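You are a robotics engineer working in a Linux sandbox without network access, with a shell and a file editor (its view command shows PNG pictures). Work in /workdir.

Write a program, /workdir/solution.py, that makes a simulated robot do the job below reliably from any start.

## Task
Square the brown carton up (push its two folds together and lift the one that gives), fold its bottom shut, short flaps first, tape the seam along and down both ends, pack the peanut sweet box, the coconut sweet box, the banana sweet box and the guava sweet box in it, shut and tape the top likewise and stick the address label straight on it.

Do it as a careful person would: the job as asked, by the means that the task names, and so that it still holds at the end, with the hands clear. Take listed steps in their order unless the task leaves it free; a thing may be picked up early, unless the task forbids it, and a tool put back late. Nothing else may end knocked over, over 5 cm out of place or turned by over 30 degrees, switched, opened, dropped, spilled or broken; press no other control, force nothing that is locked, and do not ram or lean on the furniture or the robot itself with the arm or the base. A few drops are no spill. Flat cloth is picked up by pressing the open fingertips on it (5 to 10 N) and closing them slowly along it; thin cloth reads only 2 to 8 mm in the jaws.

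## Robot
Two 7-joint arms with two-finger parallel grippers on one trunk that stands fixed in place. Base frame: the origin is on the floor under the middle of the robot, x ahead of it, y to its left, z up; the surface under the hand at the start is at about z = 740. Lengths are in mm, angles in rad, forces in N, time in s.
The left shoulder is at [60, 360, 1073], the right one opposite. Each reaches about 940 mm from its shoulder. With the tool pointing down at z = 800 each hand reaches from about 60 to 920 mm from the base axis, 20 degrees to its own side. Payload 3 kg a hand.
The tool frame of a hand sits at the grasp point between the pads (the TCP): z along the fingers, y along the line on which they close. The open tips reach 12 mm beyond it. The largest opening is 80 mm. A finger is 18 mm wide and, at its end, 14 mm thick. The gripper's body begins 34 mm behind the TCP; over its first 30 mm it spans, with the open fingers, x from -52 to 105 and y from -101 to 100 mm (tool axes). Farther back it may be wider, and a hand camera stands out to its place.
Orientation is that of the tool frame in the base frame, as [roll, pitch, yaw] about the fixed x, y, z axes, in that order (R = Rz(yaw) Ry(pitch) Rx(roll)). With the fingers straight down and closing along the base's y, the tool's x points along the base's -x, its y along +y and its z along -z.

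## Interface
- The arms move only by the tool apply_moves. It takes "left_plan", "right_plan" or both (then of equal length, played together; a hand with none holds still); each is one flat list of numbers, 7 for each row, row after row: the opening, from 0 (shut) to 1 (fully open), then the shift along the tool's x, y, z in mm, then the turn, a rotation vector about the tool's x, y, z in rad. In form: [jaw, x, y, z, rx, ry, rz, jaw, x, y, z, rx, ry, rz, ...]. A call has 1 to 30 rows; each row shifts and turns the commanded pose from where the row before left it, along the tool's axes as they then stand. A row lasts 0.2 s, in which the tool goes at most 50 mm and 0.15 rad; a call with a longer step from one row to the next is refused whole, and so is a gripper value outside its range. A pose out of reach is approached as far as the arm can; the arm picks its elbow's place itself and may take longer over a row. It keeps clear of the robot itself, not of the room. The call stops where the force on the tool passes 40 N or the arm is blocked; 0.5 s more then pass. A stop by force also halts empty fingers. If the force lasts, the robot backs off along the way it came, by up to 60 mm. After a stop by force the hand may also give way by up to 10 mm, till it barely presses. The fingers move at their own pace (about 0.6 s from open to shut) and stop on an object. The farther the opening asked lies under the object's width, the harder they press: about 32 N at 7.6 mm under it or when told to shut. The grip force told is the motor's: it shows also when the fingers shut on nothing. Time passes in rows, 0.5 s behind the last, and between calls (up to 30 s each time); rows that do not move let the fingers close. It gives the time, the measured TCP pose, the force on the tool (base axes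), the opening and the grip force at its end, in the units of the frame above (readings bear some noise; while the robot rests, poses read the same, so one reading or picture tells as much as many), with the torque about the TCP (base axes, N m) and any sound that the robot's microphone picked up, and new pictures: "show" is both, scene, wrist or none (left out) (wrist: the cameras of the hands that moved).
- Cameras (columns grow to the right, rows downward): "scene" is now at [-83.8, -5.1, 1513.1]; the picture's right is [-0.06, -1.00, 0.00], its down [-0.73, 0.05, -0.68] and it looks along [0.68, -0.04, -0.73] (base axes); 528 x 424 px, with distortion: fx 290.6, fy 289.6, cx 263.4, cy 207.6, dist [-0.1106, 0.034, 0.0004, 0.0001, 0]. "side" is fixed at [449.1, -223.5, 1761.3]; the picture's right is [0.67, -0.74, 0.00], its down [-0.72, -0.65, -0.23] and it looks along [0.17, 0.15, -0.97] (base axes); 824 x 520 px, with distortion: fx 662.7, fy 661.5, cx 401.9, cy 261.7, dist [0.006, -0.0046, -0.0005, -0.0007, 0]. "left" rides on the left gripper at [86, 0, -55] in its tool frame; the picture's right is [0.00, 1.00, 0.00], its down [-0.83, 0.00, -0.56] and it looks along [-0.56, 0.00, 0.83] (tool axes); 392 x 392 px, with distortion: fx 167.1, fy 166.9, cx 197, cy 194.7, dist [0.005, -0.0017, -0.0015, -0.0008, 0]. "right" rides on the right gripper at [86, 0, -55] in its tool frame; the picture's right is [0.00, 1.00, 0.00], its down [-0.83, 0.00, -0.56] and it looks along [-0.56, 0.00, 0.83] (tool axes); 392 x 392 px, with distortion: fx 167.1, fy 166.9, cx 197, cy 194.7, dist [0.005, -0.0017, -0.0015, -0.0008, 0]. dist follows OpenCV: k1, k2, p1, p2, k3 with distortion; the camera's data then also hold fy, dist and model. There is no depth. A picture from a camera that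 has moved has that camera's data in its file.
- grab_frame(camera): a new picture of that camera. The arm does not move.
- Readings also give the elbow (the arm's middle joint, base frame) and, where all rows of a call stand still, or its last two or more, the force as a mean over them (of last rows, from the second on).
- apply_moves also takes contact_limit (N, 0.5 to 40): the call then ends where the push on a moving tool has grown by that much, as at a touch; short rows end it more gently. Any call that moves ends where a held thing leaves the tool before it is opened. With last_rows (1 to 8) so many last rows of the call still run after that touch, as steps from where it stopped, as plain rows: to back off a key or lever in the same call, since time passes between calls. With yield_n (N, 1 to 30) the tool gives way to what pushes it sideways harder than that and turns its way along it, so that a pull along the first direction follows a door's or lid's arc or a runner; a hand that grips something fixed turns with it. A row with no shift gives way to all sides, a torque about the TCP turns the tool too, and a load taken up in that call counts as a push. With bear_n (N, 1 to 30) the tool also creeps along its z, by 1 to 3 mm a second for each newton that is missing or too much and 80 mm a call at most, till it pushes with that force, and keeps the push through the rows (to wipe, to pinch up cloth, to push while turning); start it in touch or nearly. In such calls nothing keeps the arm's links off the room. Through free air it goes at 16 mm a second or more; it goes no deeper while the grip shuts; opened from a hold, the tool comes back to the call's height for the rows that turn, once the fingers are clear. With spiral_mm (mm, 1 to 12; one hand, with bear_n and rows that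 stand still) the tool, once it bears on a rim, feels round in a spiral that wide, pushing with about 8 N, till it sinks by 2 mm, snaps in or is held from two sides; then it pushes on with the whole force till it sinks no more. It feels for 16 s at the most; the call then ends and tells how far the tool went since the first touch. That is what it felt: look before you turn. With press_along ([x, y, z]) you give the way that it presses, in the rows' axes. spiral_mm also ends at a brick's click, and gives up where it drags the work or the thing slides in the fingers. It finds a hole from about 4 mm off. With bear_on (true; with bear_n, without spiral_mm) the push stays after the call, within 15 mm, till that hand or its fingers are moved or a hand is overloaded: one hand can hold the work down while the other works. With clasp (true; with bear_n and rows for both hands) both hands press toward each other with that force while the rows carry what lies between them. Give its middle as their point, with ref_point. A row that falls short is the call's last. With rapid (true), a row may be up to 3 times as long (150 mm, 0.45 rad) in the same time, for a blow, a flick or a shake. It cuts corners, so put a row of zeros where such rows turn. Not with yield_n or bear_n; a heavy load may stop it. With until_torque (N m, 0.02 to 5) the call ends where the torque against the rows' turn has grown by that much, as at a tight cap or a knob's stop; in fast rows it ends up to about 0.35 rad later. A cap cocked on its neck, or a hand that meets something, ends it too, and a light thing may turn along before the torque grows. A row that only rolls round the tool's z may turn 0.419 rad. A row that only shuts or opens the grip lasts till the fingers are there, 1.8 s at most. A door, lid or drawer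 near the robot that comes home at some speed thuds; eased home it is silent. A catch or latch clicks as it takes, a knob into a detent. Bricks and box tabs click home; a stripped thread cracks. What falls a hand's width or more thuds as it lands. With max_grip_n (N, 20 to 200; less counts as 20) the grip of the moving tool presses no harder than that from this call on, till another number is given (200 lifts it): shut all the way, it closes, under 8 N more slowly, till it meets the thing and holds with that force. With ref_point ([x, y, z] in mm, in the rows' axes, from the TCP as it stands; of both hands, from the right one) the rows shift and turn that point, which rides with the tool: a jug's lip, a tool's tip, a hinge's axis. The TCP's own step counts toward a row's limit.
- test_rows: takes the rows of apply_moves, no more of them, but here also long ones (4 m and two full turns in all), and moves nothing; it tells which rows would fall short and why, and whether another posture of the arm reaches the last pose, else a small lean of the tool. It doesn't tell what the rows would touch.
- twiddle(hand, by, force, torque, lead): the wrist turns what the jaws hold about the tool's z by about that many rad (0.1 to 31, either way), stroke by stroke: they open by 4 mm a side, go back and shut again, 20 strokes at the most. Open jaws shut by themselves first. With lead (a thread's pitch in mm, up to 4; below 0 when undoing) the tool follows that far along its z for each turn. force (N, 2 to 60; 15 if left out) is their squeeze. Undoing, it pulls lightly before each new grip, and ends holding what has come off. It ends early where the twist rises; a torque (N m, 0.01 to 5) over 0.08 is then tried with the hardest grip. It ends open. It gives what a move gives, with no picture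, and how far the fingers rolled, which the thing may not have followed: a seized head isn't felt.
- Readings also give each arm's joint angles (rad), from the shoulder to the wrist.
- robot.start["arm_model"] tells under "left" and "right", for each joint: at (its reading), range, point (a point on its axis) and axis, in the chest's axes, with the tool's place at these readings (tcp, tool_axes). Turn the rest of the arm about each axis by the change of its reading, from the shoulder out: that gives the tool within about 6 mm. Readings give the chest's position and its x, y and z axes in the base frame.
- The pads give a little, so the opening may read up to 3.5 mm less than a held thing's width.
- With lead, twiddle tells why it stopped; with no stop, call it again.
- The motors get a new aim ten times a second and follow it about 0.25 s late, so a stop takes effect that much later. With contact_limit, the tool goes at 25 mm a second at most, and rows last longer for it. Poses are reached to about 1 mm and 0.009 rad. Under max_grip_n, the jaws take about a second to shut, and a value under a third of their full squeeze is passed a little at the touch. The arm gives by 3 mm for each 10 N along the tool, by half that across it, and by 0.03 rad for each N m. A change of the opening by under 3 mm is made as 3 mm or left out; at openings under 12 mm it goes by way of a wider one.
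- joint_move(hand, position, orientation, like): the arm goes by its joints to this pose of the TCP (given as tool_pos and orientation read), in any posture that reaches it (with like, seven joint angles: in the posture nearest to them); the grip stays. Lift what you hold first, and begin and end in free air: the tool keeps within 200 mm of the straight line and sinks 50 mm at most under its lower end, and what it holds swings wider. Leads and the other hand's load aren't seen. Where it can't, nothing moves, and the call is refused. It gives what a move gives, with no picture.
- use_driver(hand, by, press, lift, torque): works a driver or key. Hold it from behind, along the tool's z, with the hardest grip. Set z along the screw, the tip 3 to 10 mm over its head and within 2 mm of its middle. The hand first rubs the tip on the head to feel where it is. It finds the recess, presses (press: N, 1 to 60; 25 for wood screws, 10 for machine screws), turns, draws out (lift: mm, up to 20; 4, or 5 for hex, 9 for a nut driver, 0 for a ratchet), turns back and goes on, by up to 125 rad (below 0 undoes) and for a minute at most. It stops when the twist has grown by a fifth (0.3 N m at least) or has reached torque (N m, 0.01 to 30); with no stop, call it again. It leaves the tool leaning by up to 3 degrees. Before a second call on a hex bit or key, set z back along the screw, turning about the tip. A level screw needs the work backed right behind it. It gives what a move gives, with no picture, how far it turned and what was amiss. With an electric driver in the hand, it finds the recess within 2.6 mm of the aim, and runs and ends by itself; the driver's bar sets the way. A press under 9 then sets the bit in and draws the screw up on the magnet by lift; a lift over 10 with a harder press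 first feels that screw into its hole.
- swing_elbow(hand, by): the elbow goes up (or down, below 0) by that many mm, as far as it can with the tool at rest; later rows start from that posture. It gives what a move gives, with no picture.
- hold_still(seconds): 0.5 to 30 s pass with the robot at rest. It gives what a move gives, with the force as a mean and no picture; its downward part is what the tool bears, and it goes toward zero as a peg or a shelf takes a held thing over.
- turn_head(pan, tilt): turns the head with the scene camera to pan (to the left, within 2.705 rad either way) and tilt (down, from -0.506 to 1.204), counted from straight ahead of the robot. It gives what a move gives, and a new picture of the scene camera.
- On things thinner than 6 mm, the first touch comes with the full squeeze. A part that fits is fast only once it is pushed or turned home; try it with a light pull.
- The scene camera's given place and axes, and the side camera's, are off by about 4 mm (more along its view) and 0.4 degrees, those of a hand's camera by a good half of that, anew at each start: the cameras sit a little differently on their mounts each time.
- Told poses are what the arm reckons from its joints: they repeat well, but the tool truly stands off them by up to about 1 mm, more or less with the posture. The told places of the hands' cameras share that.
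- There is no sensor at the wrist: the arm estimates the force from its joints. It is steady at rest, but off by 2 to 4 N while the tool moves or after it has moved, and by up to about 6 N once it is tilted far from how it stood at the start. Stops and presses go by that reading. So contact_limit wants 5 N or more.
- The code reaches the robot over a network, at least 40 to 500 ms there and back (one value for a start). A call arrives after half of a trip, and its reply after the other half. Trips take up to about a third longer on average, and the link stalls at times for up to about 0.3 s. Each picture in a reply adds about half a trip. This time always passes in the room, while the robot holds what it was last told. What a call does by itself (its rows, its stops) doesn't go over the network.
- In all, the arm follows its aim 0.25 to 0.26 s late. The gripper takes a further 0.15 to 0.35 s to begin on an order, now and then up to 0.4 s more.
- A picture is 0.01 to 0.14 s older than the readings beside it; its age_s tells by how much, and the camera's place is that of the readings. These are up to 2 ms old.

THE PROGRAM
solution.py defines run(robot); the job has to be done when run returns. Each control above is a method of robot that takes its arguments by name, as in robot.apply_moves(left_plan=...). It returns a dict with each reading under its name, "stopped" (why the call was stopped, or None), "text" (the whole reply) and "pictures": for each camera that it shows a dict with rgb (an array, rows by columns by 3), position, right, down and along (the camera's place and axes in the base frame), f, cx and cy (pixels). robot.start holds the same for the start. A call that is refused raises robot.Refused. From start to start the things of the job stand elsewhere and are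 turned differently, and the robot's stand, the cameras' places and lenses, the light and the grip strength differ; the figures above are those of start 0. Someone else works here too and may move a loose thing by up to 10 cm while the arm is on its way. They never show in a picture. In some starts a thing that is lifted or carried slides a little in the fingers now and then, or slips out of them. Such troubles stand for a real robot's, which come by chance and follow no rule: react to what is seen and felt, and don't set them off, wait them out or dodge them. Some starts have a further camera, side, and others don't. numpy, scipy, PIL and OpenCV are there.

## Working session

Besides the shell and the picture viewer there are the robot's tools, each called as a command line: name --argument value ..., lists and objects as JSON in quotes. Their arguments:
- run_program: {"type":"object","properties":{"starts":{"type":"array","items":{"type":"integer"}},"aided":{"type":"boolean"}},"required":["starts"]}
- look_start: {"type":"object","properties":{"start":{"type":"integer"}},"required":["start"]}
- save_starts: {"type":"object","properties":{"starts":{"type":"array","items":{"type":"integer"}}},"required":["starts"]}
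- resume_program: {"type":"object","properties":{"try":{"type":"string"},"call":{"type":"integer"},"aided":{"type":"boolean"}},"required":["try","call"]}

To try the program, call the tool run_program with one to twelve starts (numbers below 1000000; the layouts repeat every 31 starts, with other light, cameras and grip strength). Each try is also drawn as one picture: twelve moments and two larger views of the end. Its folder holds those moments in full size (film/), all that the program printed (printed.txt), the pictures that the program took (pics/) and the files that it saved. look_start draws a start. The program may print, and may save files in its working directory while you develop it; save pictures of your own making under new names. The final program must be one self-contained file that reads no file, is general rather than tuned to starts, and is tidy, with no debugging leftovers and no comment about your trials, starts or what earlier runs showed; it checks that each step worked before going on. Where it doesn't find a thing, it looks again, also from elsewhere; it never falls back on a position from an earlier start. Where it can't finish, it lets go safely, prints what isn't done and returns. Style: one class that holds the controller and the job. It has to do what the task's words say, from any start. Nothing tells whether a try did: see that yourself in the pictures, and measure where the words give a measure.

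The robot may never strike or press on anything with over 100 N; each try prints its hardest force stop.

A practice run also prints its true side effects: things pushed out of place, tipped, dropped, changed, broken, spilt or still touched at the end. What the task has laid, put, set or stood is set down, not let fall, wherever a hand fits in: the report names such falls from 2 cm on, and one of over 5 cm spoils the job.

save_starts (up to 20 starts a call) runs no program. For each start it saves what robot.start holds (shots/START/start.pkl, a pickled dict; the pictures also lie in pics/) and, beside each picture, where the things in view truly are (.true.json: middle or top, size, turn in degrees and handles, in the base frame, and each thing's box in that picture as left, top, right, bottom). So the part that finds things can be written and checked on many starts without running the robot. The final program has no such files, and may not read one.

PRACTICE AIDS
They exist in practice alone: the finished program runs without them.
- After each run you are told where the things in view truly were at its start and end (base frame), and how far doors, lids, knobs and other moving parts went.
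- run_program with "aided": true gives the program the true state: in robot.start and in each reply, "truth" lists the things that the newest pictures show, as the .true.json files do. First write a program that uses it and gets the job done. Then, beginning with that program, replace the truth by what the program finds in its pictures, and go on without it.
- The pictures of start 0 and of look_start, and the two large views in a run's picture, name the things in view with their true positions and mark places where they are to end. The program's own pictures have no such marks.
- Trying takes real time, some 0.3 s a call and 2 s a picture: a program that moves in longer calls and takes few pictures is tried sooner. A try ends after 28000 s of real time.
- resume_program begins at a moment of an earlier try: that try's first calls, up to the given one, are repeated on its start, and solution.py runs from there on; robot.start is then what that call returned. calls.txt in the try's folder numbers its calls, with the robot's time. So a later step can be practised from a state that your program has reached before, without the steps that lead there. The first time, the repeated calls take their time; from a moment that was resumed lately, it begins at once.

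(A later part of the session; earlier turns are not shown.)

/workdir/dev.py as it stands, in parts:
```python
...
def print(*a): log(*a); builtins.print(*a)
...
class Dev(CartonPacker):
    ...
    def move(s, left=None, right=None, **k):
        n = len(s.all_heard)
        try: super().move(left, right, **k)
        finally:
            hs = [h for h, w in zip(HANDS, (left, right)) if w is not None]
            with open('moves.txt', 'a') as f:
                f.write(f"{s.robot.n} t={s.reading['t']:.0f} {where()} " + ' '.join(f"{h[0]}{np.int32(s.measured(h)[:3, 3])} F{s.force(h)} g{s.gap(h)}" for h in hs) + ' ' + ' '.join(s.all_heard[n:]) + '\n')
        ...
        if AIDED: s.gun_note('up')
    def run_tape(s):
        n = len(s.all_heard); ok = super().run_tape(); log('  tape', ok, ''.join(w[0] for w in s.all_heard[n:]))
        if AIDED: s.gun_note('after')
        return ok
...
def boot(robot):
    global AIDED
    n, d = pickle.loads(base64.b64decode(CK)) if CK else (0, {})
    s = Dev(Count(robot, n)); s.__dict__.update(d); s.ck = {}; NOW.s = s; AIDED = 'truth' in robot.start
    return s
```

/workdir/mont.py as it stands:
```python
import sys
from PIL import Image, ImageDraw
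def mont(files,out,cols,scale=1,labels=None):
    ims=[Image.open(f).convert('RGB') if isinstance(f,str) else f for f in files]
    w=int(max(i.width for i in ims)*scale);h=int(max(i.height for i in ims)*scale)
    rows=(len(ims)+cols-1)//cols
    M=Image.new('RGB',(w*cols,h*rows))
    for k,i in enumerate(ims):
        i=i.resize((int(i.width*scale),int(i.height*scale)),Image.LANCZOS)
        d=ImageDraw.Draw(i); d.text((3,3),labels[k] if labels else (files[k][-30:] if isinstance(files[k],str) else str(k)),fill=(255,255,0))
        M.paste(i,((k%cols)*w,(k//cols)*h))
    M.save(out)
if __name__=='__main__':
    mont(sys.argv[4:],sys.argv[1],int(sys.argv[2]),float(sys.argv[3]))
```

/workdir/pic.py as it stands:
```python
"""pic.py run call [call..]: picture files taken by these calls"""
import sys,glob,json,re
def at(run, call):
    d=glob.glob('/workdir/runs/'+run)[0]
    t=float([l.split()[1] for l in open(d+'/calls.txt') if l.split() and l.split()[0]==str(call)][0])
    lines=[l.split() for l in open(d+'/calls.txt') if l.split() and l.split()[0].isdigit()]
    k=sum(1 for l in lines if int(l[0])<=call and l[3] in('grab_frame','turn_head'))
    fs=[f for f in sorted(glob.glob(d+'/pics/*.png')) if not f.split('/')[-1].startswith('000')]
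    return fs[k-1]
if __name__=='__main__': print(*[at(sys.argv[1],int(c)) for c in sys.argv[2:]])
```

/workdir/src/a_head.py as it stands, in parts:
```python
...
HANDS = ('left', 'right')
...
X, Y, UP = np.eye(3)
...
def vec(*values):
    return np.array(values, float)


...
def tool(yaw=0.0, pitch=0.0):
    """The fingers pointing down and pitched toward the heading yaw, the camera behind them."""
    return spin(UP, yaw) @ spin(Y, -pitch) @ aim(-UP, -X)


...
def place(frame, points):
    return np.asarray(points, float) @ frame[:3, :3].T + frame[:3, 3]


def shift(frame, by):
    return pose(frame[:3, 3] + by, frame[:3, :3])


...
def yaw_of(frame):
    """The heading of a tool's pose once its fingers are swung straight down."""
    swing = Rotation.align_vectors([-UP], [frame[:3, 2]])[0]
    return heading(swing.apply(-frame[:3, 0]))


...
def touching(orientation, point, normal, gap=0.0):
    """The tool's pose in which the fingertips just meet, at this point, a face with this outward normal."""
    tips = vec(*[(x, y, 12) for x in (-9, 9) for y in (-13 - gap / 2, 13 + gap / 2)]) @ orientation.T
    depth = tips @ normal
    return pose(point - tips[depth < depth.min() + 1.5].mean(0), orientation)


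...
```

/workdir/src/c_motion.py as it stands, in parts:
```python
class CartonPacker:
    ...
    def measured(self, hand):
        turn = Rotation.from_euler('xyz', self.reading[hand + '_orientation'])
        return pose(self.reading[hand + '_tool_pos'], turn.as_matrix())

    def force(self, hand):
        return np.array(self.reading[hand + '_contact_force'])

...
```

```bash
cd /workdir; cat > exp/p1.py <<'EOF'

def run(robot):
    s = boot(robot); s.target = {h: s.measured(h) for h in HANDS}; s.jaw['left'] = 0.2; s.things = {}
    now = s.target['left']; yaw = yaw_of(now); print('yaw', yaw, now[:3, 2])
    def go(goal, **k):
        try: s.move(left=goal, **k); r = ''
        except Trouble as e: r = '!'
        return f"{s.measured('left')[2, 3] - 786:.1f}/{s.force('left')[2]:.0f}{r}"
    go(shift(now, 8 * UP))
    for pitch, dy in ((0, 0), (5, 0), (-8, 0), (20, 0), (10, 0)):
        t = touching(tool(yaw, pitch), vec(707, 234, 774), UP, 16)
        for depth in (3, 6):
            go(shift(t, 8 * UP))
            print(pitch, depth, go(shift(t, -depth * UP), step=3), *[go(shift(t, -depth * UP + d * Y), step=3) for d in (-8, 0, -8, 0)])
EOF
./mk exp/p1.py 093_start68 trouble2 100; python3 mont.py v/m.png 2 1.3 $(ls runs/094*/pics/*.png | tail -2)
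```

```text
try 093_start68 call 100 ['100 115.2 s apply_moves\n']
```

resume_program --try "093_start68" --call 100

```text
start 68: the program ran to its end; ended at 210 s after 122 calls; force stops 1, the hardest at 40 N; side effects: parcel coconut is still touched; picture: runs/095_start68/film.png
truly, at the start (base frame, mm): brown carton middle [761.0, -146.0, 742.0], turned -108.0 degrees; peanut sweet box middle [636.0, 150.0, 759.0], turned 90.0 degrees; brown carton inside top [718.0, -132.0, 818.0], turned -108.0 degrees; coconut sweet box middle [626.0, 294.0, 757.0], turned 125.0 degrees; banana sweet box middle [717.0, 56.0, 755.0], turned -163.0 degrees; guava sweet box middle [863.0, 96.0, 758.0], turned 143.0 degrees; address label middle [778.0, 274.0, 815.0], turned -83.0 degrees; brown carton back bottom flap middle [630.0, -260.0, 751.0], turned to 0.0 degrees (shut 90.0, open 0.0); brown carton back wall middle [714.0, -288.0, 751.0], turned to 178.0 degrees (shut 90.0, open 0.0); label feeder middle [810.0, 278.0, 777.0], turned -83.0 degrees; brown carton back top flap middle [798.0, -316.0, 751.0], turned to 0.0 degrees (shut 90.0, open 0.0); brown carton front bottom flap middle [676.0, -118.0, 742.0], turned to 0.0 degrees (shut 90.0, open 0.0); brown carton left bottom flap middle [690.0, -91.0, 748.0], turned to 0.0 degrees (shut 90.0, open 0.0); brown carton left wall middle [770.0, -117.0, 748.0], turned to 2.0 degrees (shut 90.0, open 0.0); brown carton front top flap middle [845.0, -174.0, 742.0], turned to 0.0 degrees (shut 90.0, open 0.0); brown carton left top flap middle [851.0, -144.0, 748.0], turned to 0.0 degrees (shut 90.0, open 0.0)
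truly, at the end (base frame, mm): brown carton middle [761.0, -146.0, 742.0], turned -108.0 degrees; peanut sweet box middle [610.0, 150.0, 759.0], turned 179.0 degrees; brown carton inside top [718.0, -132.0, 818.0], turned -108.0 degrees; coconut sweet box middle [704.0, 232.0, 757.0], turned 128.0 degrees; banana sweet box middle [717.0, 56.0, 755.0], turned -163.0 degrees; guava sweet box middle [863.0, 96.0, 758.0], turned 143.0 degrees; address label middle [778.0, 274.0, 815.0], turned -83.0 degrees; label feeder middle [810.0, 278.0, 777.0], turned -83.0 degrees; brown carton left bottom flap middle [690.0, -91.0, 748.0], turned to 0.0 degrees (shut 90.0, open 0.0); brown carton front bottom flap middle [676.0, -118.0, 742.0], turned to 0.0 degrees (shut 90.0, open 0.0); brown carton left wall middle [770.0, -117.0, 748.0], turned to 2.0 degrees (shut 90.0, open 0.0); brown carton left top flap middle [851.0, -144.0, 748.0], turned to 0.0 degrees (shut 90.0, open 0.0); brown carton back bottom flap middle [630.0, -260.0, 751.0], turned to 0.0 degrees (shut 90.0, open 0.0); brown carton front top flap middle [845.0, -174.0, 742.0], turned to 0.0 degrees (shut 90.0, open 0.0)
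truly, parts that move: brown carton back bottom flap turns from 90 (shut) to 0 (open) degrees: 0 at the start, 0 to 0 on the way, 0 at the end; brown carton back wall turns from 90 (shut) to 0 (open) degrees: 178 at the start, 178 to 178 on the way, 178 at the end; brown carton back top flap turns from 90 (shut) to 0 (open) degrees: 0 at the start, 0 to 0 on the way, 0 at the end; brown carton front bottom flap turns from 90 (shut) to 0 (open) degrees: 0 at the start, 0 to 0 on the way, 0 at the end; brown carton left bottom flap turns from 90 (shut) to 0 (open) degrees: 0 at the start, 0 to 0 on the way, 0 at the end; brown carton left wall turns from 90 (shut) to 0 (open) degrees: 2 at the start, 2 to 2 on the way, 2 at the end; brown carton front top flap turns from 90 (shut) to 0 (open) degrees: 0 at the start, 0 to 0 on the way, 0 at the end; brown carton left top flap turns from 90 (shut) to 0 (open) degrees: 0 at the start, 0 to 0 on the way, 0 at the end
yaw 18.82991681902569 [ 0.2  0.1 -1. ]
0 3 0.0/6 0.1/6 0.2/5 -0.2/6 -0.1/5
0 6 -0.5/12 -0.2/11 -0.3/11 -0.1/10 -0.3/11
5 3 0.8/-0! 0.5/6 0.3/6 0.7/6 0.6/6
5 6 0.5/12 0.5/12 0.5/10 0.6/11 0.4/9
-8 3 0.9/6 1.0/6 1.1/6 0.9/5 0.9/6
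-8 6 0.6/11 0.7/10 0.8/11 0.7/12 0.9/10
20 3 2.3/6 2.0/7 2.2/6 2.2/6 2.2/6
20 6 1.9/9 1.9/9 2.1/10 1.9/11 2.3/11
10 3 1.2/6 1.3/6 1.3/5 1.1/6 1.3/5
10 6 1.0/11 1.0/11 1.1/11 1.2/12 1.2/12
```

View /workdir/v/m.png

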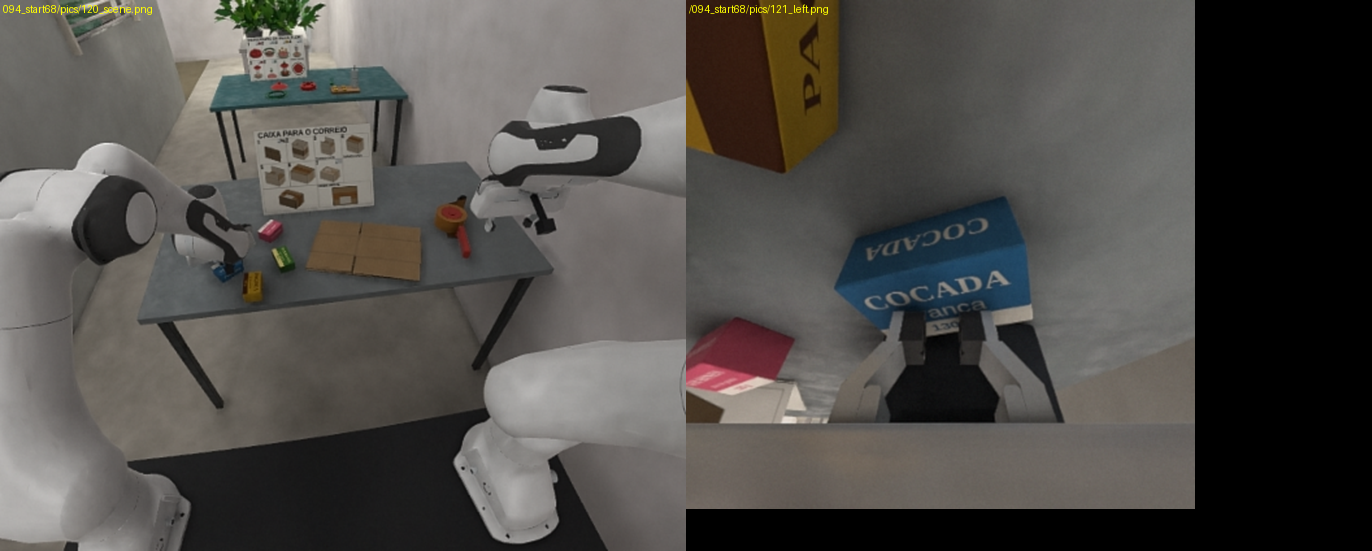

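```bash
cd /workdir; awk '$1>=240 && $1<=262' runs/093_start88/moves.txt | cut -c1-130; grep -h "^25[68] " runs/093_start88/log.txt | sed 's/.*| //' | cut -c1-200; awk '/STEP stand_up/,/STEP spread/' runs/093_start88/out.txt | cut -c1-150; echo; awk '$1>=655 && $1<=668' runs/093_start66/moves.txt | cut -c1-130; awk '/STEP lay_label/,0' runs/093_start66/out.txt | head -6 | cut -c1-200; grep -h "label" runs/093_start66/out.txt | head -3
```

```text
243 t=300 park:508<stand_up:989 l[ 429  340 1059] F[-0.5  0.2 -0.5] g60.1 r[ 430 -460 1059] F[-0.4  0.1 -0.3] g80.1 
246 t=302 drag:835<tip_up:976 r[ 445 -316  978] F[-1.5  0.7 -1.3] g80.1 
248 t=305 drag:836<tip_up:976 r[ 445 -316  914] F[-0.3  1.5  3.1] g80.1 
250 t=306 press:496<drag:840 r[ 446 -316  912] F[-0.2  0.1  3.5] g80.1 
252 t=308 press:496<drag:840 r[ 446 -316  909] F[-0.4  0.2  5.1] g80.1 
254 t=309 press:496<drag:840 r[ 446 -316  909] F[-1.9  0.1 10.6] g80.1 
256 t=310 press:496<drag:840 r[ 446 -315  909] F[-3.6  0.2 15.4] g80.1 
258 t=311 drag:843<tip_up:976 r[ 467 -307  909] F[ 0.4 -0.9  1.5] g80.1 
260 t=313 retreat:524<persist:1501 l[ 429  340 1059] F[-2.3  0.8 -0.6] g75.9 
262 t=314 <lambda>:520<retreat:524 l[ 429  340 1100] F[-1.  -0.5  0.6] g75.9 
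r [446.3, -315.9, 909.2] F[-3.6, 0.2, 15.4] g80.1 q[0.014, -0.171, 0.106, 2.756, 0.035, 0.553, 0.082]  
r [467.7, -307.8, 909.1] F[0.4, -0.9, 1.5] g80.1 q[0.016, -0.11, 0.115, 2.686, 0.024, 0.565, 0.103]  stopped in row 5 (right hand): the force on the tool passed its limit at 63 N (the readings are fro
STEP stand_up call 233 t 284
  #241 fit_carton:747<fit_carton:1600 card [ 444.7 -315.7  -88.6   88.3] 0.87
  #241 fit_carton:747<fit_carton:1600 card [ 399.9 -314.6  -88.5  -96.4    5.5   71.5   67.3] 0.87
      err [ 1.6 -6.3 -0.1] 0.8 th=90 kB=1 kt=0 fB=0 lB=-0 lt=0 rB=-0 rt=-0
  MOVED brown carton [ 443. -309.  742.]@309.7 -> [ 461. -308.  742.]@311.3 yaw -90.0 tilt 0
TROUBLE 258 drag:843<tip_up:976 stopped in row 5 (right hand): the force on the tool passed its limit at 63 N 
    left [ 429.8  340.2 1059.7] [0.03, -0.541, 0.023, 2.632, 0.014, 1.049, 0.044]
    right [ 467.7 -307.8  909.1] [0.016, -0.11, 0.115, 2.686, 0.024, 0.565, 0.103]
  #278 fit_carton:747<fit_carton:1600 card [ 462.5 -310.3  -89.2   90.7] 0.88
  #278 fit_carton:747<fit_carton:1600 card [ 426.4 -309.7  -84.2   69.    -1.1   59.1   59. ] 0.86
      err [ 1.5 -5.6 -0.3] 0.3 th=92 kB=1 kt=0 lB=-0 lt=0 rB=-0 rt=-0
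  MOVED brown carton [ 461. -308.  742.]@341.3 -> [ 535. -303.  742.]@345.5 yaw -95.0 tilt 0
  #301 fit_carton:747<fit_carton:1600 card [ 538.1 -297.3  -94.1   92.9] 0.89
  #301 fit_carton:747<fit_carton:1600 card [ 495.6 -306.9  -92.1  -97.1   15.3   57.5   68.7] 0.88
      err [ 2.7  2.7 -0.3] 0.9 th=92 kB=1 kt=0 lB=-0 lt=0 rB=-0 rt=-0
  MOVED brown carton [ 535. -303.  742.]@365.9 -> [ 559. -305.  742.]@368.9 yaw -95.0 tilt 0
  #326 fit_carton:747<fit_carton:1600 card [ 562.2 -296.4  -94.4   95.3] 0.90
  #326 fit_carton:747<fit_carton:1600 card [ 519.7 -330.4  -91.    -7.5   10.6   64.3   65.2] 0.84
      err [ 2.7  4.9 -0.3] 0.3 th=92 kB=1 kt=0 fB=1 lB=-0 lt=0 rB=-0 rt=-0
  #349 fit_carton:747<fit_carton:1600 card [ 508.6 -249.8 -181.8   76. ] 0.41
  #349 fit_carton:747<fit_carton:1600 card [ 489.7 -255.9   -1.5    8.3    5.8   11.6    5.4] 0.90
      err [  1.2  -0.4 -47.7] -1.3 th=88 kB=-0 kt=0 fB=1 ft=1 lB=-0 rB=-0
STEP spread_flaps call 349 t 409

657 t=1000 park:508<return_gun:1165 r[ 430 -459 1059] F[-0.6  0.1  0.3] g80.1 
660 t=1004 look_at:667<find:697 l[ 773  129 1085] F[ 0.5  0.8 -0.6] g79.5 
663 t=1006 look_at:667<find:697 l[ 870  121 1058] F[ 1.4  1.8 -0.1] g79.5 
666 t=1011 take_label:1427<lay_label:1438 l[918  81 871] F[-0.7  1.9  6.5] g23.7 
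668 t=1013 retreat:524<persist:1501 l[919  82 873] F[0.8 3.7 1.9] g39.6 
STEP lay_label call 658 t 1001
  #661 see label True 0.53 [998.9  81.8] 0.6 err [168.9 -28.2] -7.4
  #664 see label True 0.86 [995.8  81.1] -0.6 err [165.8 -28.9] -8.6
TROUBLE 666 take_label:1427<lay_label:1438 stopped in row 15 (left hand): the force on the tool passed its limit at 153 N 
    left [918.3  81.  871.9] [0.487, 1.286, -0.389, 0.902, -0.412, 0.127, -0.649]
    right [ 430.1 -460.4 1060. ] [-0.272, -0.499, 0.007, 2.601, 0.005, 1.035, -0.271]
  #9 see label True 0.87 [829.1 112.8] 8.0 err [-0.9  2.8] -0.0
  #32 see label True 0.96 [831.9 109. ] 8.0 err [ 1.9 -1. ] -0.0
STEP lay_label call 658 t 1001
```

```bash
cd /workdir; for s in 88 62 65 66 69 71; do echo "== $s"; grep -h "  tape \| gun up\| gun after" runs/093_start$s/out.txt | cut -c1-150; done; for s in 69 65 88; do echo == $s; grep "run_tape\|hold_seam" runs/093_start$s/moves.txt | head -19 | sed -E 's/<[a-z_]+:[0-9]+//; s/ +/ /g; s/\[ /[/g; s/run_tape//; s/ t=[0-9]+//' | tail -15; done
```

```text
== 88
  #448 gun up in_gun [-40.7 -17.5   7. ] centre [ 0.4 -0.8  1.2] handle [-92.7 -17.7   0.4] droop -0.5 35.1
  #553 gun up in_gun [-42.  -17.5   7. ] centre [-2.3 -0.7  0.4] handle [-95.3 -17.8  -0.3] droop -0.4 35.2
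  tape False rrrrrrrrrrrs
  #583 gun after in_gun [-42.  -17.5   7. ] centre [-14.9  -8.4  -1.6] handle [-109.9   -0.9    7.8] droop 5.7 34.6
== 62
  #454 gun up in_gun [-40.5 -17.5   7. ] centre [ 0.4 -0.1 -0.5] handle [-92.6 -17.9  -1.3] droop -0.5 31.2
  tape True rrrrrrrrrrrrrrrs
  #484 gun after in_gun [-40.5 -17.5   7. ] centre [-0.2 -1.  -0.5] handle [-94.2 -17.2  -0.7] droop -0.1 30.6
  #774 gun up in_gun [-40.4 -17.5   7. ] centre [-0.9 -0.5  1.1] handle [-93.9 -17.6  -0.8] droop -1.2 31.1
  tape True rrrrrrrrrrrrrrs
  #804 gun after in_gun [-40.4 -17.5   7. ] centre [-1.6 -1.2  0.2] handle [-95.1 -17.3  -0.7] droop -0.5 30.5
== 65
  #336 gun up in_gun [-45.1 -17.5   7. ] centre [ -2.   -0.4 -11.6] handle [-95.1 -17.4 -19.2] droop -4.7 42.1
  tape False rrrrrs
  #366 gun after in_gun [-45.1 -17.5   7. ] centre [-0.8 -0.7 -1.7] handle [-89.5 -17.2 -31.9] droop -18.8 42.2
  #442 gun up in_gun [-41.1 -17.5   7. ] centre [-0.6 -0.1  1. ] handle [-94.6 -17.9   0.2] droop -0.5 41.9
  tape True rrrrrrrrrrrrrrrs
  #472 gun after in_gun [-41.1 -17.5   7. ] centre [-0.8 -0.4  0.5] handle [-95.  -16.2   0. ] droop -0.3 42.0
== 66
  #278 gun up in_gun [-41.  -17.5   7. ] centre [-1.2 -0.3  0.6] handle [-94.2 -18.2  -0.7] droop -0.8 39.2
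  tape True rrrrrrrrrrrrrrrs
  #308 gun after in_gun [-41.  -17.5   7. ] centre [-0.8 -0.2  0.5] handle [-93.9 -16.9  -0.6] droop -0.7 39.2
  #601 gun up in_gun [-40.9 -17.5   7. ] centre [-0.3 -0.3 -0. ] handle [-94.3 -17.1  -1.3] droop -0.8 39.3
  tape True rrrrrrrrrrrrrs
  #631 gun after in_gun [-40.9 -17.5   7. ] centre [-1.  -0.3  0.3] handle [-94.7 -15.5  -0.5] droop -0.5 39.2
== 69
  #253 gun up in_gun [-40.7 -17.5   7. ] centre [ 0.4 -0.5  0.6] handle [-93.6 -17.3  -0.5] droop -0.7 42.5
  tape False rrrrrrrrrrrr
  #283 gun after in_gun [-40.7 -17.5   7. ] centre [-2.  -0.9  1.6] handle [-96.  -17.2  -0.4] droop -1.2 42.9
  #359 gun up in_gun [-42.  -17.5   7. ] centre [-1.4 -0.8  0.1] handle [-94.4 -17.8  -0.8] droop -0.5 43.1
  tape True rrrrrrrrrrrrrrrs
  #389 gun after in_gun [-42.  -17.5   7. ] centre [-0.7 -1.8 -0.4] handle [-94.4 -17.2  -0.7] droop -0.2 42.6
  #675 gun up in_gun [-43.1 -17.5   7. ] centre [-0.7 -0.1  1.2] handle [-93.7 -18.1   0.5] droop -0.4 43.3
  tape True rrrrrrrrrrrrrrsrs
  #705 gun after in_gun [-43.1 -17.5   7. ] centre [-0.8 -1.1  0.7] handle [-94.4 -16.5   0.6] droop -0.1 43.2
== 71
  #344 gun up in_gun [-40.  -17.5   7. ] centre [ 0.4  0.3 -0.5] handle [-93.5 -16.9  -1.2] droop -0.4 34.2
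  tape True rrrrrrrrrrrrrrrs
  #374 gun after in_gun [-40.  -17.5   7. ] centre [ 0.5 -1.3 -1.3] handle [-93.5 -17.4  -2. ] droop -0.5 33.9
  #658 gun up in_gun [-38.9 -17.5   7. ] centre [-0.4  0.2  1.1] handle [-93.4 -16.8  -0.9] droop -1.2 33.8
  tape True rrrrrrrrrrrrrrs
  #688 gun after in_gun [-38.9 -17.5   7. ] centre [-0.9 -1.2 -0.1] handle [-95.  -17.1  -1.3] droop -0.7 34.1
== 69
255 :1189 r[708 -205 1057] F[-2.2 1.5 -1.5] g22.1 
257 :1190 r[687 -204 1061] F[4.1 2. -2.7] g22.1 rip
259 :1190 r[686 -204 1108] F[-0.1 1.7 0.7] g22.1 rip
261 :1191 r[681 -205 1117] F[-1.9 2.7 -2.9] g22.1 
263 :1192 r[620 -203 1116] F[-0.6 2.5 9.4] g22.1 rip rip rip
265 :1195 l[570 -139 941] F[0.4 2.3 0.5] g79.8 
267 :1196 l[570 -140 933] F[-3.6 4. 16.6] g79.8 
271 :1197 r[353 -199 1077] F[-1.1 1.7 5.2] g22.1 rip rip rip rip rip rip rip
274 :1201 r[295 -198 1022] F[-7.1 1.2 7.3] g21.8 
276 :1202 r[297 -197 1009] F[-21.8 1.4 17.2] g23.0 
278 :1202 r[296 -197 981] F[-23. -0.5 17. ] g26.6 
280 :1203 r[285 -197 977] F[-1.2 2.2 -1.9] g23.0 
282 :1204 l[573 10 1033] F[0.6 2.6 0.9] g79.8 r[427 -199 1167] F[-2. 1.3 -1. ] g22.1 
328 hold_seam:1073 l[522 -196 1003] F[0. 1.2 0.7] g79.8 
330 hold_seam:1075 l[523 -195 941] F[-0.3 0.3 1.4] g79.8 
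== 65
338 :1189 r[720 -188 1060] F[-0.4 -1.2 -3.3] g21.8 
340 :1190 r[700 -187 1063] F[4. 0.4 -4.8] g21.8 rip
342 :1190 r[699 -187 1111] F[0.9 0.2 -2.1] g21.8 rip
344 :1191 r[694 -187 1120] F[-0.7 0.4 -4.5] g21.8 
346 :1192 r[632 -186 1119] F[-0.1 -0.3 7.8] g21.8 rip rip
348 :1195 l[581 -124 943] F[0. 0.6 -0.1] g79.9 
350 :1196 l[581 -125 933] F[-4.2 1.1 14.8] g79.9 
354 :1197 r[363 -187 1078] F[-2.3 -0.5 -2.6] g21.8 rip snap
357 :1201 r[305 -187 1021] F[0.1 -1. -2.8] g21.8 
359 :1202 r[309 -187 1006] F[-4.7 -1.4 -3.2] g21.8 
361 :1202 r[310 -186 978] F[-1.9 -0.6 -3.6] g21.8 
363 :1203 r[295 -187 979] F[0.3 0.5 -2.9] g21.8 
365 :1204 l[581 24 1033] F[0.1 -0.9 -0.6] g79.9 r[438 -186 1170] F[-0.5 -0.6 -3.6] g21.8 
411 hold_seam:1073 l[523 -179 1003] F[-1.2 -0.4 0.1] g79.9 
413 hold_seam:1075 l[523 -180 941] F[-2.4 0.6 1.4] g79.9 
== 88
450 :1189 r[630 -263 1057] F[0.3 2.1 -3.3] g22.0 
452 :1190 r[610 -264 1061] F[6.6 3.4 -4.8] g22.0 rip
454 :1190 r[609 -264 1108] F[0.9 1.6 -4.5] g22.2 rip
456 :1191 r[603 -263 1117] F[0. 2.2 -4.7] g22.0 
458 :1192 r[542 -263 1115] F[1.2 3.3 4.8] g22.0 rip rip
460 :1195 l[493 -199 943] F[-0.3 0.7 -0.8] g80.1 
462 :1196 l[493 -199 933] F[-1.9 2. 13.1] g80.1 
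466 :1197 r[276 -262 1077] F[-0.2 4.8 2.1] g22.2 rip rip rip rip rip rip rip rip
469 :1201 r[219 -261 1022] F[8.3 8.2 8.8] g37.8 snap
471 :1202 r[226 -261 1007] F[5.8 5.9 5.9] g38.3 
473 :1202 r[227 -262 978] F[11.7 6.3 3.3] g38.5 
475 :1203 r[215 -263 976] F[30.6 9.5 -10.2] g38.9 
477 :1204 l[491 -199 934] F[-1.4 1.1 -0.5] g80.1 r[220 -262 981] F[4.8 3.1 -1.7] g37.0 
520 hold_seam:1073 l[434 -257 1002] F[-1.6 -0.7 -0.1] g80.1 
522 hold_seam:1075 l[434 -257 941] F[-0.9 1.2 0.7] g80.1 
```

```bash
cd /workdir
for s in 62 66 69 71 65; do echo == $s; grep -E "run_tape:(1197|1201|1202|1203|1204)" runs/093_start$s/moves.txt | sed -E 's/<[a-z_]+:[0-9]+//; s/l\[.*r\[/r[/; s/ +/ /g; s/\[ /[/g; s/run_tape:[0-9]+//; s/ t=[0-9]+//; s/rip ?/r/g; s/snap/S/g; s/ r\[[^]]*\]//; s/F\[([^ ]+) [^ ]+ ([^ ]+)\]/(\1,\2)/; s/^[0-9]+ +//' | paste - - - - - - | tr '\t' '|'; done; awk '/STEP tape call/,/STEP turn_over/' runs/093_start69/out.txt | grep -A1 "fit_carton" | cut -c1-120; grep -B3 "STEP tape" runs/093_start69/out.txt | cut -c1-120
```

```text
== 62
(-3.9,2.4) g22.1 rrrrrrrr|(-6.6,-1.8) g22.0 r|(-10.9,-1.9) g22.1 r|(-10.7,-1.1) g22.3 r|(-5.3,-2.6) g22.3 |(-5.4,-3.1) g22.1 S
(-4.8,4.2) g22.5 rrrrrrr|(-6.8,-1.9) g22.0 r|(-11.6,-1.2) g22.1 r|(-9.3,-1.5) g22.1 r|(-3.7,-3.2) g22.1 |(-4.9,-2.8) g22.1 S
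== 66
(2.5,-0.5) g22.2 rrrrrrrr|(2.,-4.5) g21.9 r|(-5.6,-3.8) g21.9 r|(-5.4,-3.6) g22.2 r|F[1.7 -0.9 -6. ] g22.2 |(1.,-6.5) g22.2 S
(3.1,-1.5) g22.2 rrrrrrr|(-4.1,1.5) g21.9 |F[-7.1 -1.5 -4. ] g22.2 r|(-5.3,-3.4) g22.2 r|(2.3,-5.3) g22.2 |(0.8,-6.8) g22.2 S
== 69
(-1.1,5.2) g22.1 rrrrrrr|(-7.1,7.3) g21.8 |(-21.8,17.2) g23.0 |F[-23. -0.5 17. ] g26.6 |(-1.2,-1.9) g23.0 |F[-2. 1.3 -1. ] g22.1 
(-1.,3.2) g22.4 rrrrrrrr|F[-4.3 2.7 -1. ] g22.1 r|(-10.8,-1.2) g22.1 r|(-9.9,-0.6) g22.1 r|(-1.4,-2.3) g22.1 |F[-2. 0.4 -2. ] g22.1 S
F[-0.2 2. 3. ] g22.4 rrrrrrr|(-4.6,-0.8) g22.1 r|(-10.8,-1.4) g22.1 r|F[-9.7 2.9 0. ] g22.1 rS r|(-1.1,-2.5) g22.1 |(-1.,-0.9) g22.1 S
== 71
(3.4,0.5) g22.3 rrrrrrrr|(-1.3,-4.1) g22.1 r|(-5.6,-3.4) g22.1 r|(-8.2,-4.1) g22.3 r|(2.6,-7.5) g22.3 |(0.5,-8.4) g22.1 S
(2.6,-1.6) g22.5 rrrrrrrr|(0.9,-6.7) g22.1 |(-5.9,-4.1) g22.1 r|(-6.5,-4.8) g22.1 r|(2.3,-6.7) g22.1 |(1.4,-6.3) g22.1 S
== 65
(-2.3,-2.6) g21.8 rS|(0.1,-2.8) g21.8 |(-4.7,-3.2) g21.8 |(-1.9,-3.6) g21.8 |(0.3,-2.9) g21.8 |(-0.5,-3.6) g21.8 
(0.1,0.9) g22.3 rrrrrrrr|(-0.6,-3.1) g22.1 r|(-8.3,-5.2) g22.1 r|(-7.9,-2.8) g22.1 r|(0.4,-3.4) g22.1 |(-0.5,-4.5) g22.1 S
  #320 fit_carton:747<fit_carton:1600 card [ 580.5 -192.6    3.3  119.   103.4   93.9  106.2] 0.92
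      err [ 2.  -1.1  0.8] -0.9 th=90 kB=90 kt=1 fB=90 ft=-0 lB=90 rB=90
--
  #410 fit_carton:747<fit_carton:1600 card [ 581.4 -193.     3.1   92.1   94.9   92.5   84.5] 0.92
      err [ 1.9 -0.4  0.8] -1.1 th=90 kB=90 kt=1 fB=90 ft=0 lB=90 rB=90
STEP fold_long_flaps call 188 t 270
  #214 fit_carton:747<fit_carton:1600 card [ 568.8 -196.5   -0.9   54.7   54.9   94.6   87. ] 0.92
      err [ 2.8 -1.   0.7] -0.2 th=90 kB=52 kt=1 fB=51 ft=1 lB=87 lt=0 rB=87
STEP tape call 214 t 323
--
STEP fold_long_flaps2 call 616 t 898
  #641 fit_carton:747<fit_carton:1600 card [ 566.8 -191.9    0.1   59.4   65.    85.    86.9] 0.90
      err [ 2.1 -1.7  0.5] -0.1 th=90 kB=90 kt=51 fB=90 ft=51 lB=90 lt=87 rt=87
STEP tape2 call 641 t 947
```

```bash
cd /workdir; python3 mont.py v/m.png 4 1.0 $(python3 pic.py 093_start65 336 366 442) $(python3 pic.py 093_start88 583); for s in 88 62 65 66 69 71; do echo == $s $(grep spots runs/093_start$s/out.txt); awk '/^STEP/{print last, "->", $2} /fit_carton/{last=$0; sub(/.*card/,"",last)} /err \[.*th=/{e=$0; sub(/th=.*/,"",e); last=last e}' runs/093_start$s/out.txt | grep -E "spread_flaps|fold_long_flaps$|tape|turn_over|fold_short_flaps2" | sed -E 's/ +/ /g' | cut -c1-110; done
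```

```text
== 88 spots [ 440. -260.] [ 505. -255.] edge 256.0 ['banana']
 [ 489.7 -255.9 -1.5 8.3 5.8 11.6 5.4] 0.90 err [ 1.2 -0.4 -47.7] -1.3 -> spread_flaps
 [ 491.4 -254.2 -0.5 -52.7 -49.1 73.1 66. ] 0.88 err [0.4 0.3 0.8] 0.9 -> fold_long_flaps
 [ 491.6 -256.1 -0.2 54.1 54.2 88.4 91.5] 0.89 err [ 1.1 -2.1 0.7] 0.9 -> tape
== 62 spots [ 604. -300.] [ 559. -210.] edge 444.0 []
 [ 549.3 -209.5 -2.1 9.8 9.4 0.5 6.7] 0.92 err [ 0.3 0.5 -47.8] -2.2 -> spread_flaps
 [ 545.8 -208.9 0. -45.8 -50. 69.9 66.1] 0.89 err [-0.2 -0.9 0.7] 1.0 -> fold_long_flaps
 [ 546.8 -209.3 -0.1 54.5 54.7 91.8 87.5] 0.91 err [ 1.1 -0.3 0.7] -0.1 -> tape
 [ 547.4 -208.6 0. 93.1 87.6 92.2 89.9] 0.89 err [0.9 0.2 0.8] -0.3 -> turn_over
 [ 561.3 -212. 0.3 7.7 7.2 7.8 5.5] 0.94 err [ 2. -1.9 0.5] -0.0 -> spread_flaps2
 [ 558.2 -206.8 0.2 -42.7 -40. 9.9 4.9] 0.91 err [ 1.7 -1.8 0.5] 0.1 -> fold_short_flaps2
 [ 557.1 -205.9 0.1 59. 66.6 86.6 89.8] 0.90 err [ 1.2 -1.8 0.5] 0.2 -> tape2
== 65 spots [ 627. -300.] [ 577. -180.] edge 492.0 []
 [ 578.3 -181. -0.1 8.8 9.1 5.1 5.3] 0.94 err [ -1.7 -1.6 -47.8] -0.8 -> spread_flaps
 [ 579. -182.1 -0.2 -45.7 -47.5 61.1 93.1] 0.90 err [-0.5 -2.4 0.7] -1.1 -> fold_long_flaps
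 [ 581.2 -181. 0.1 54.8 55.3 90.6 87.5] 0.92 err [ 0.3 -2.1 0.7] -0.0 -> tape
== 66 spots [ 578. -160.] [ 583. -180.] edge 468.0 []
 [ 578.1 -181. -1.8 10.3 4.4 1. 4. ] 0.91 err [ -0.8 0.1 -47.8] -1.6 -> spread_flaps
 [ 579.5 -183.6 -1.2 -44.2 -46. 65.4 64.4] 0.90 err [ 0.3 -2.1 0.7] -0.4 -> fold_long_flaps
 [ 580.9 -184.4 -1. 54.5 54.5 94.6 90.4] 0.91 err [ 0.9 -2.3 0.7] 0.4 -> tape
 [ 581.9 -185. -0.8 142.4 122.4 111.7 107.1] 0.91 err [ 0.9 -2. 0.8] 0.4 -> turn_over
 [ 586. -183.1 -0.4 6.5 7.6 11.6 4. ] 0.94 err [ 2.5 -4.1 0.5] -0.5 -> spread_flaps2
 [ 581.8 -181.3 0.1 -45.3 -40.9 11.4 5.1] 0.92 err [ 1.8 -2.3 0.5] -0.4 -> fold_short_flaps2
 [ 582.8 -181.1 -0.4 56.8 63.7 91.9 89.3] 0.90 err [ 1.8 -2.6 0.5] -0.2 -> tape2
== 69 spots [ 577. -240.] [ 565. -195.] edge 392.0 []
 [ 565.6 -196.2 -1.1 9.5 7.6 4. 3.1] 0.92 err [ -1.2 0.3 -47.8] -0.9 -> spread_flaps
 [ 567.4 -198.8 -0.6 -47.8 -52.1 27.1 56.3] 0.90 err [ 1.1 -1.8 0.7] -1.2 -> fold_long_flaps
 [ 568.8 -196.5 -0.9 54.7 54.9 94.6 87. ] 0.92 err [ 2.8 -1. 0.7] -0.2 -> tape
 [ 581.4 -193. 3.1 92.1 94.9 92.5 84.5] 0.92 err [ 1.9 -0.4 0.8] -1.1 -> turn_over
 [ 569.8 -196.9 -0. 5.8 7.8 5. 5.8] 0.94 err [ 2.8 -1.9 0.5] 0.0 -> spread_flaps2
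 [ 566.9 -191.6 0.4 -42.8 -41.3 10.5 3.7] 0.92 err [ 2.7 -1.3 0.5] 0.2 -> fold_short_flaps2
 [ 566.8 -191.9 0.1 59.4 65. 85. 86.9] 0.90 err [ 2.1 -1.7 0.5] -0.1 -> tape2
== 71 spots [ 641. -200.] [ 641. -105.] edge 556.0 []
 [ 635. -103.8 -1.7 6.6 7.8 1.2 4.7] 0.95 err [ -0.7 0.3 -47.7] -1.9 -> spread_flaps
 [ 634.4 -102.3 -0.3 -45. -44. 64.4 66.4] 0.92 err [-1.3 0.2 0.7] 0.0 -> fold_long_flaps
 [ 640.8 -103.7 -0.6 53.9 55.2 89.4 83.9] 0.93 err [ 1.1 -1. 0.7] -0.4 -> tape
 [ 641.9 -104. -0. 102.8 116.9 109.9 119.8] 0.92 err [ 0.9 -2. 0.8] -0.1 -> turn_over
 [ 643.7 -104.4 -0.8 6.2 7.4 2.9 4.8] 0.96 err [ 1.2 -0.4 0.5] 0.4 -> spread_flaps2
 [641.1 -99.7 0.1 -42.4 -43. 1.4 1.5] 0.93 err [1.1 0.5 0.5] 0.4 -> fold_short_flaps2
 [641.7 -98.9 0.2 59.3 56.5 92.2 84.8] 0.93 err [0.8 0.6 0.5] 0.4 -> tape2
```

View /workdir/v/m.png

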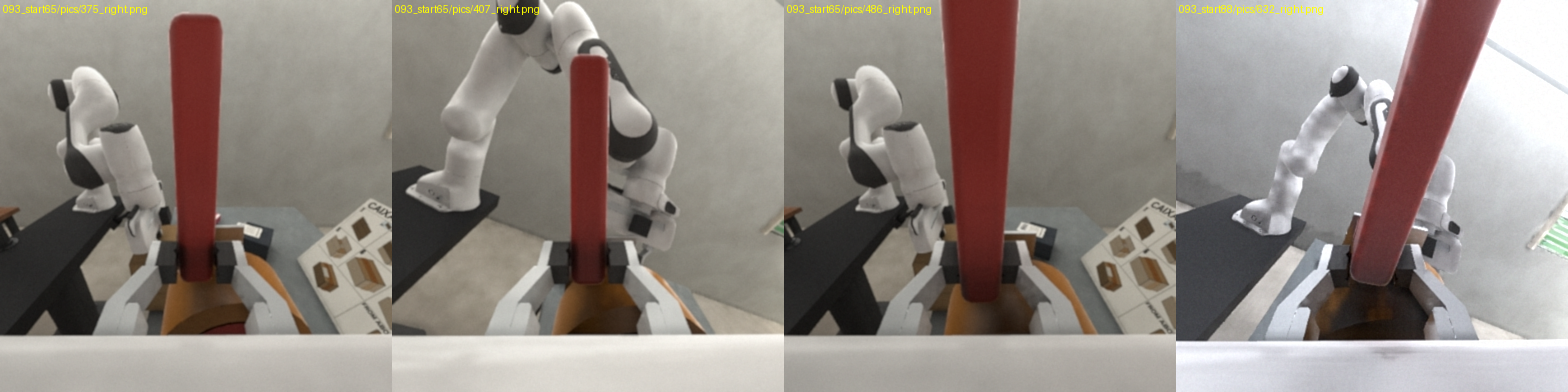

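```bash
cd /workdir; awk '$1>=472 && $1<=482' runs/093_start65/moves.txt | cut -c1-130; grep -h "left the tool" runs/*/log.txt | awk -F'|' '{ if ($0 ~ /left hand/) print substr($1,1,50); else print substr($1,1,14), substr($2,1,40) }' | sort -u; grep -l "left the tool" runs/*/log.txt | tr '\n' ' '; grep -h "MOVED\|TROUBLE" runs/093_start65/out.txt | cut -c1-140; grep -h -A3 "SLIP" runs/08*/out.txt runs/091*/out.txt | grep -v "see" | cut -c1-170 | head -20
```

```text
474 t=700 park:508<tape:1213 l[ 431  341 1060] F[-1.4 -1.7  1.1] g79.7 
477 t=703 put_gun_down:1154<tape:1214 r[ 441 -186 1167] F[-0.5  0.7 -3.2] g22.1 
479 t=706 put_gun_down:1155<tape:1214 r[ 633 -476 1047] F[-0.8  0.7  1.7] g0.0 thud
481 t=708 retreat:524<persist:1501 l[ 430  340 1060] F[-1.3  0.7 -1.5] g79.7 
281 t=372.0 l   r [638.2, -426.5, 1081.5] F[1.3, 0.1, -
354 t=498.4 l [572.4, 202.9, 858.5] F[0.0, -0.6, -
401 t=545.6 l [584.3, 95.7, 879.8] F[-1.0, -1.3, 0
479 t=705.9 l   r [633.5, -476.1, 1047.7] F[-0.8, 0.7, 
49 t=51.9 l [636.0, 129.7, 826.9] F[-0.5, 0.5, -0.
runs/085_start1/log.txt runs/087_start1/log.txt runs/091_start71/log.txt runs/093_start65/log.txt   MOVED peanut sweet box [627. 251. 819.]@63.4 -> [627. 250. 760.]@66.0 yaw -45.0 tilt 0
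TROUBLE 76 free_sweet:1312<take_sweet:1323 stopped in row 1 (left hand): the force on the tool passed its limit at 40 N 
  MOVED banana sweet box [730.  -9. 755.]@126.4 -> [713.  -9. 755.]@128.1 yaw 62.0 tilt 0
  MOVED banana sweet box [652.  52. 815.]@153.3 -> [652.  51. 755.]@155.9 yaw 45.0 tilt 0
  MOVED brown carton [ 626. -225.  745.]@216.0 -> [ 630. -272.  743.]@218.2 yaw -86.0 tilt 1
  MOVED brown carton [ 630. -272.  743.]@218.2 -> [ 634. -348.  742.]@223.7 yaw -86.0 tilt 0
  MOVED red tape gun [ 713. -563.  826.]@558.7 -> [ 769. -648.  773.]@562.6 yaw 15.0 tilt 6
TROUBLE 383 tape:1217<persist:1497 the tape does not come off the gun
  MOVED red tape gun [ 474. -180. 1139.]@702.7 -> [ 648. -373.  775.]@705.9 yaw -168.0 tilt 7
TROUBLE 479 put_gun_down:1155<tape:1214 stopped in row 11 (right hand): the held thing left the tool
  MOVED red tape gun [ 648. -373.  775.]@705.9 -> [ 640. -362.  769.]@707.5 yaw -170.0 tilt 0
SLIP pack_sweet ('coconut', -1, 747.0) stopped in row 9 (left hand): the held thing left the tool; the commanded pose is now the measured one
--
SLIP set_aside ('peanut',) stopped in row 5 (left hand): the held thing left the tool; the commanded pose is now the measured one
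```

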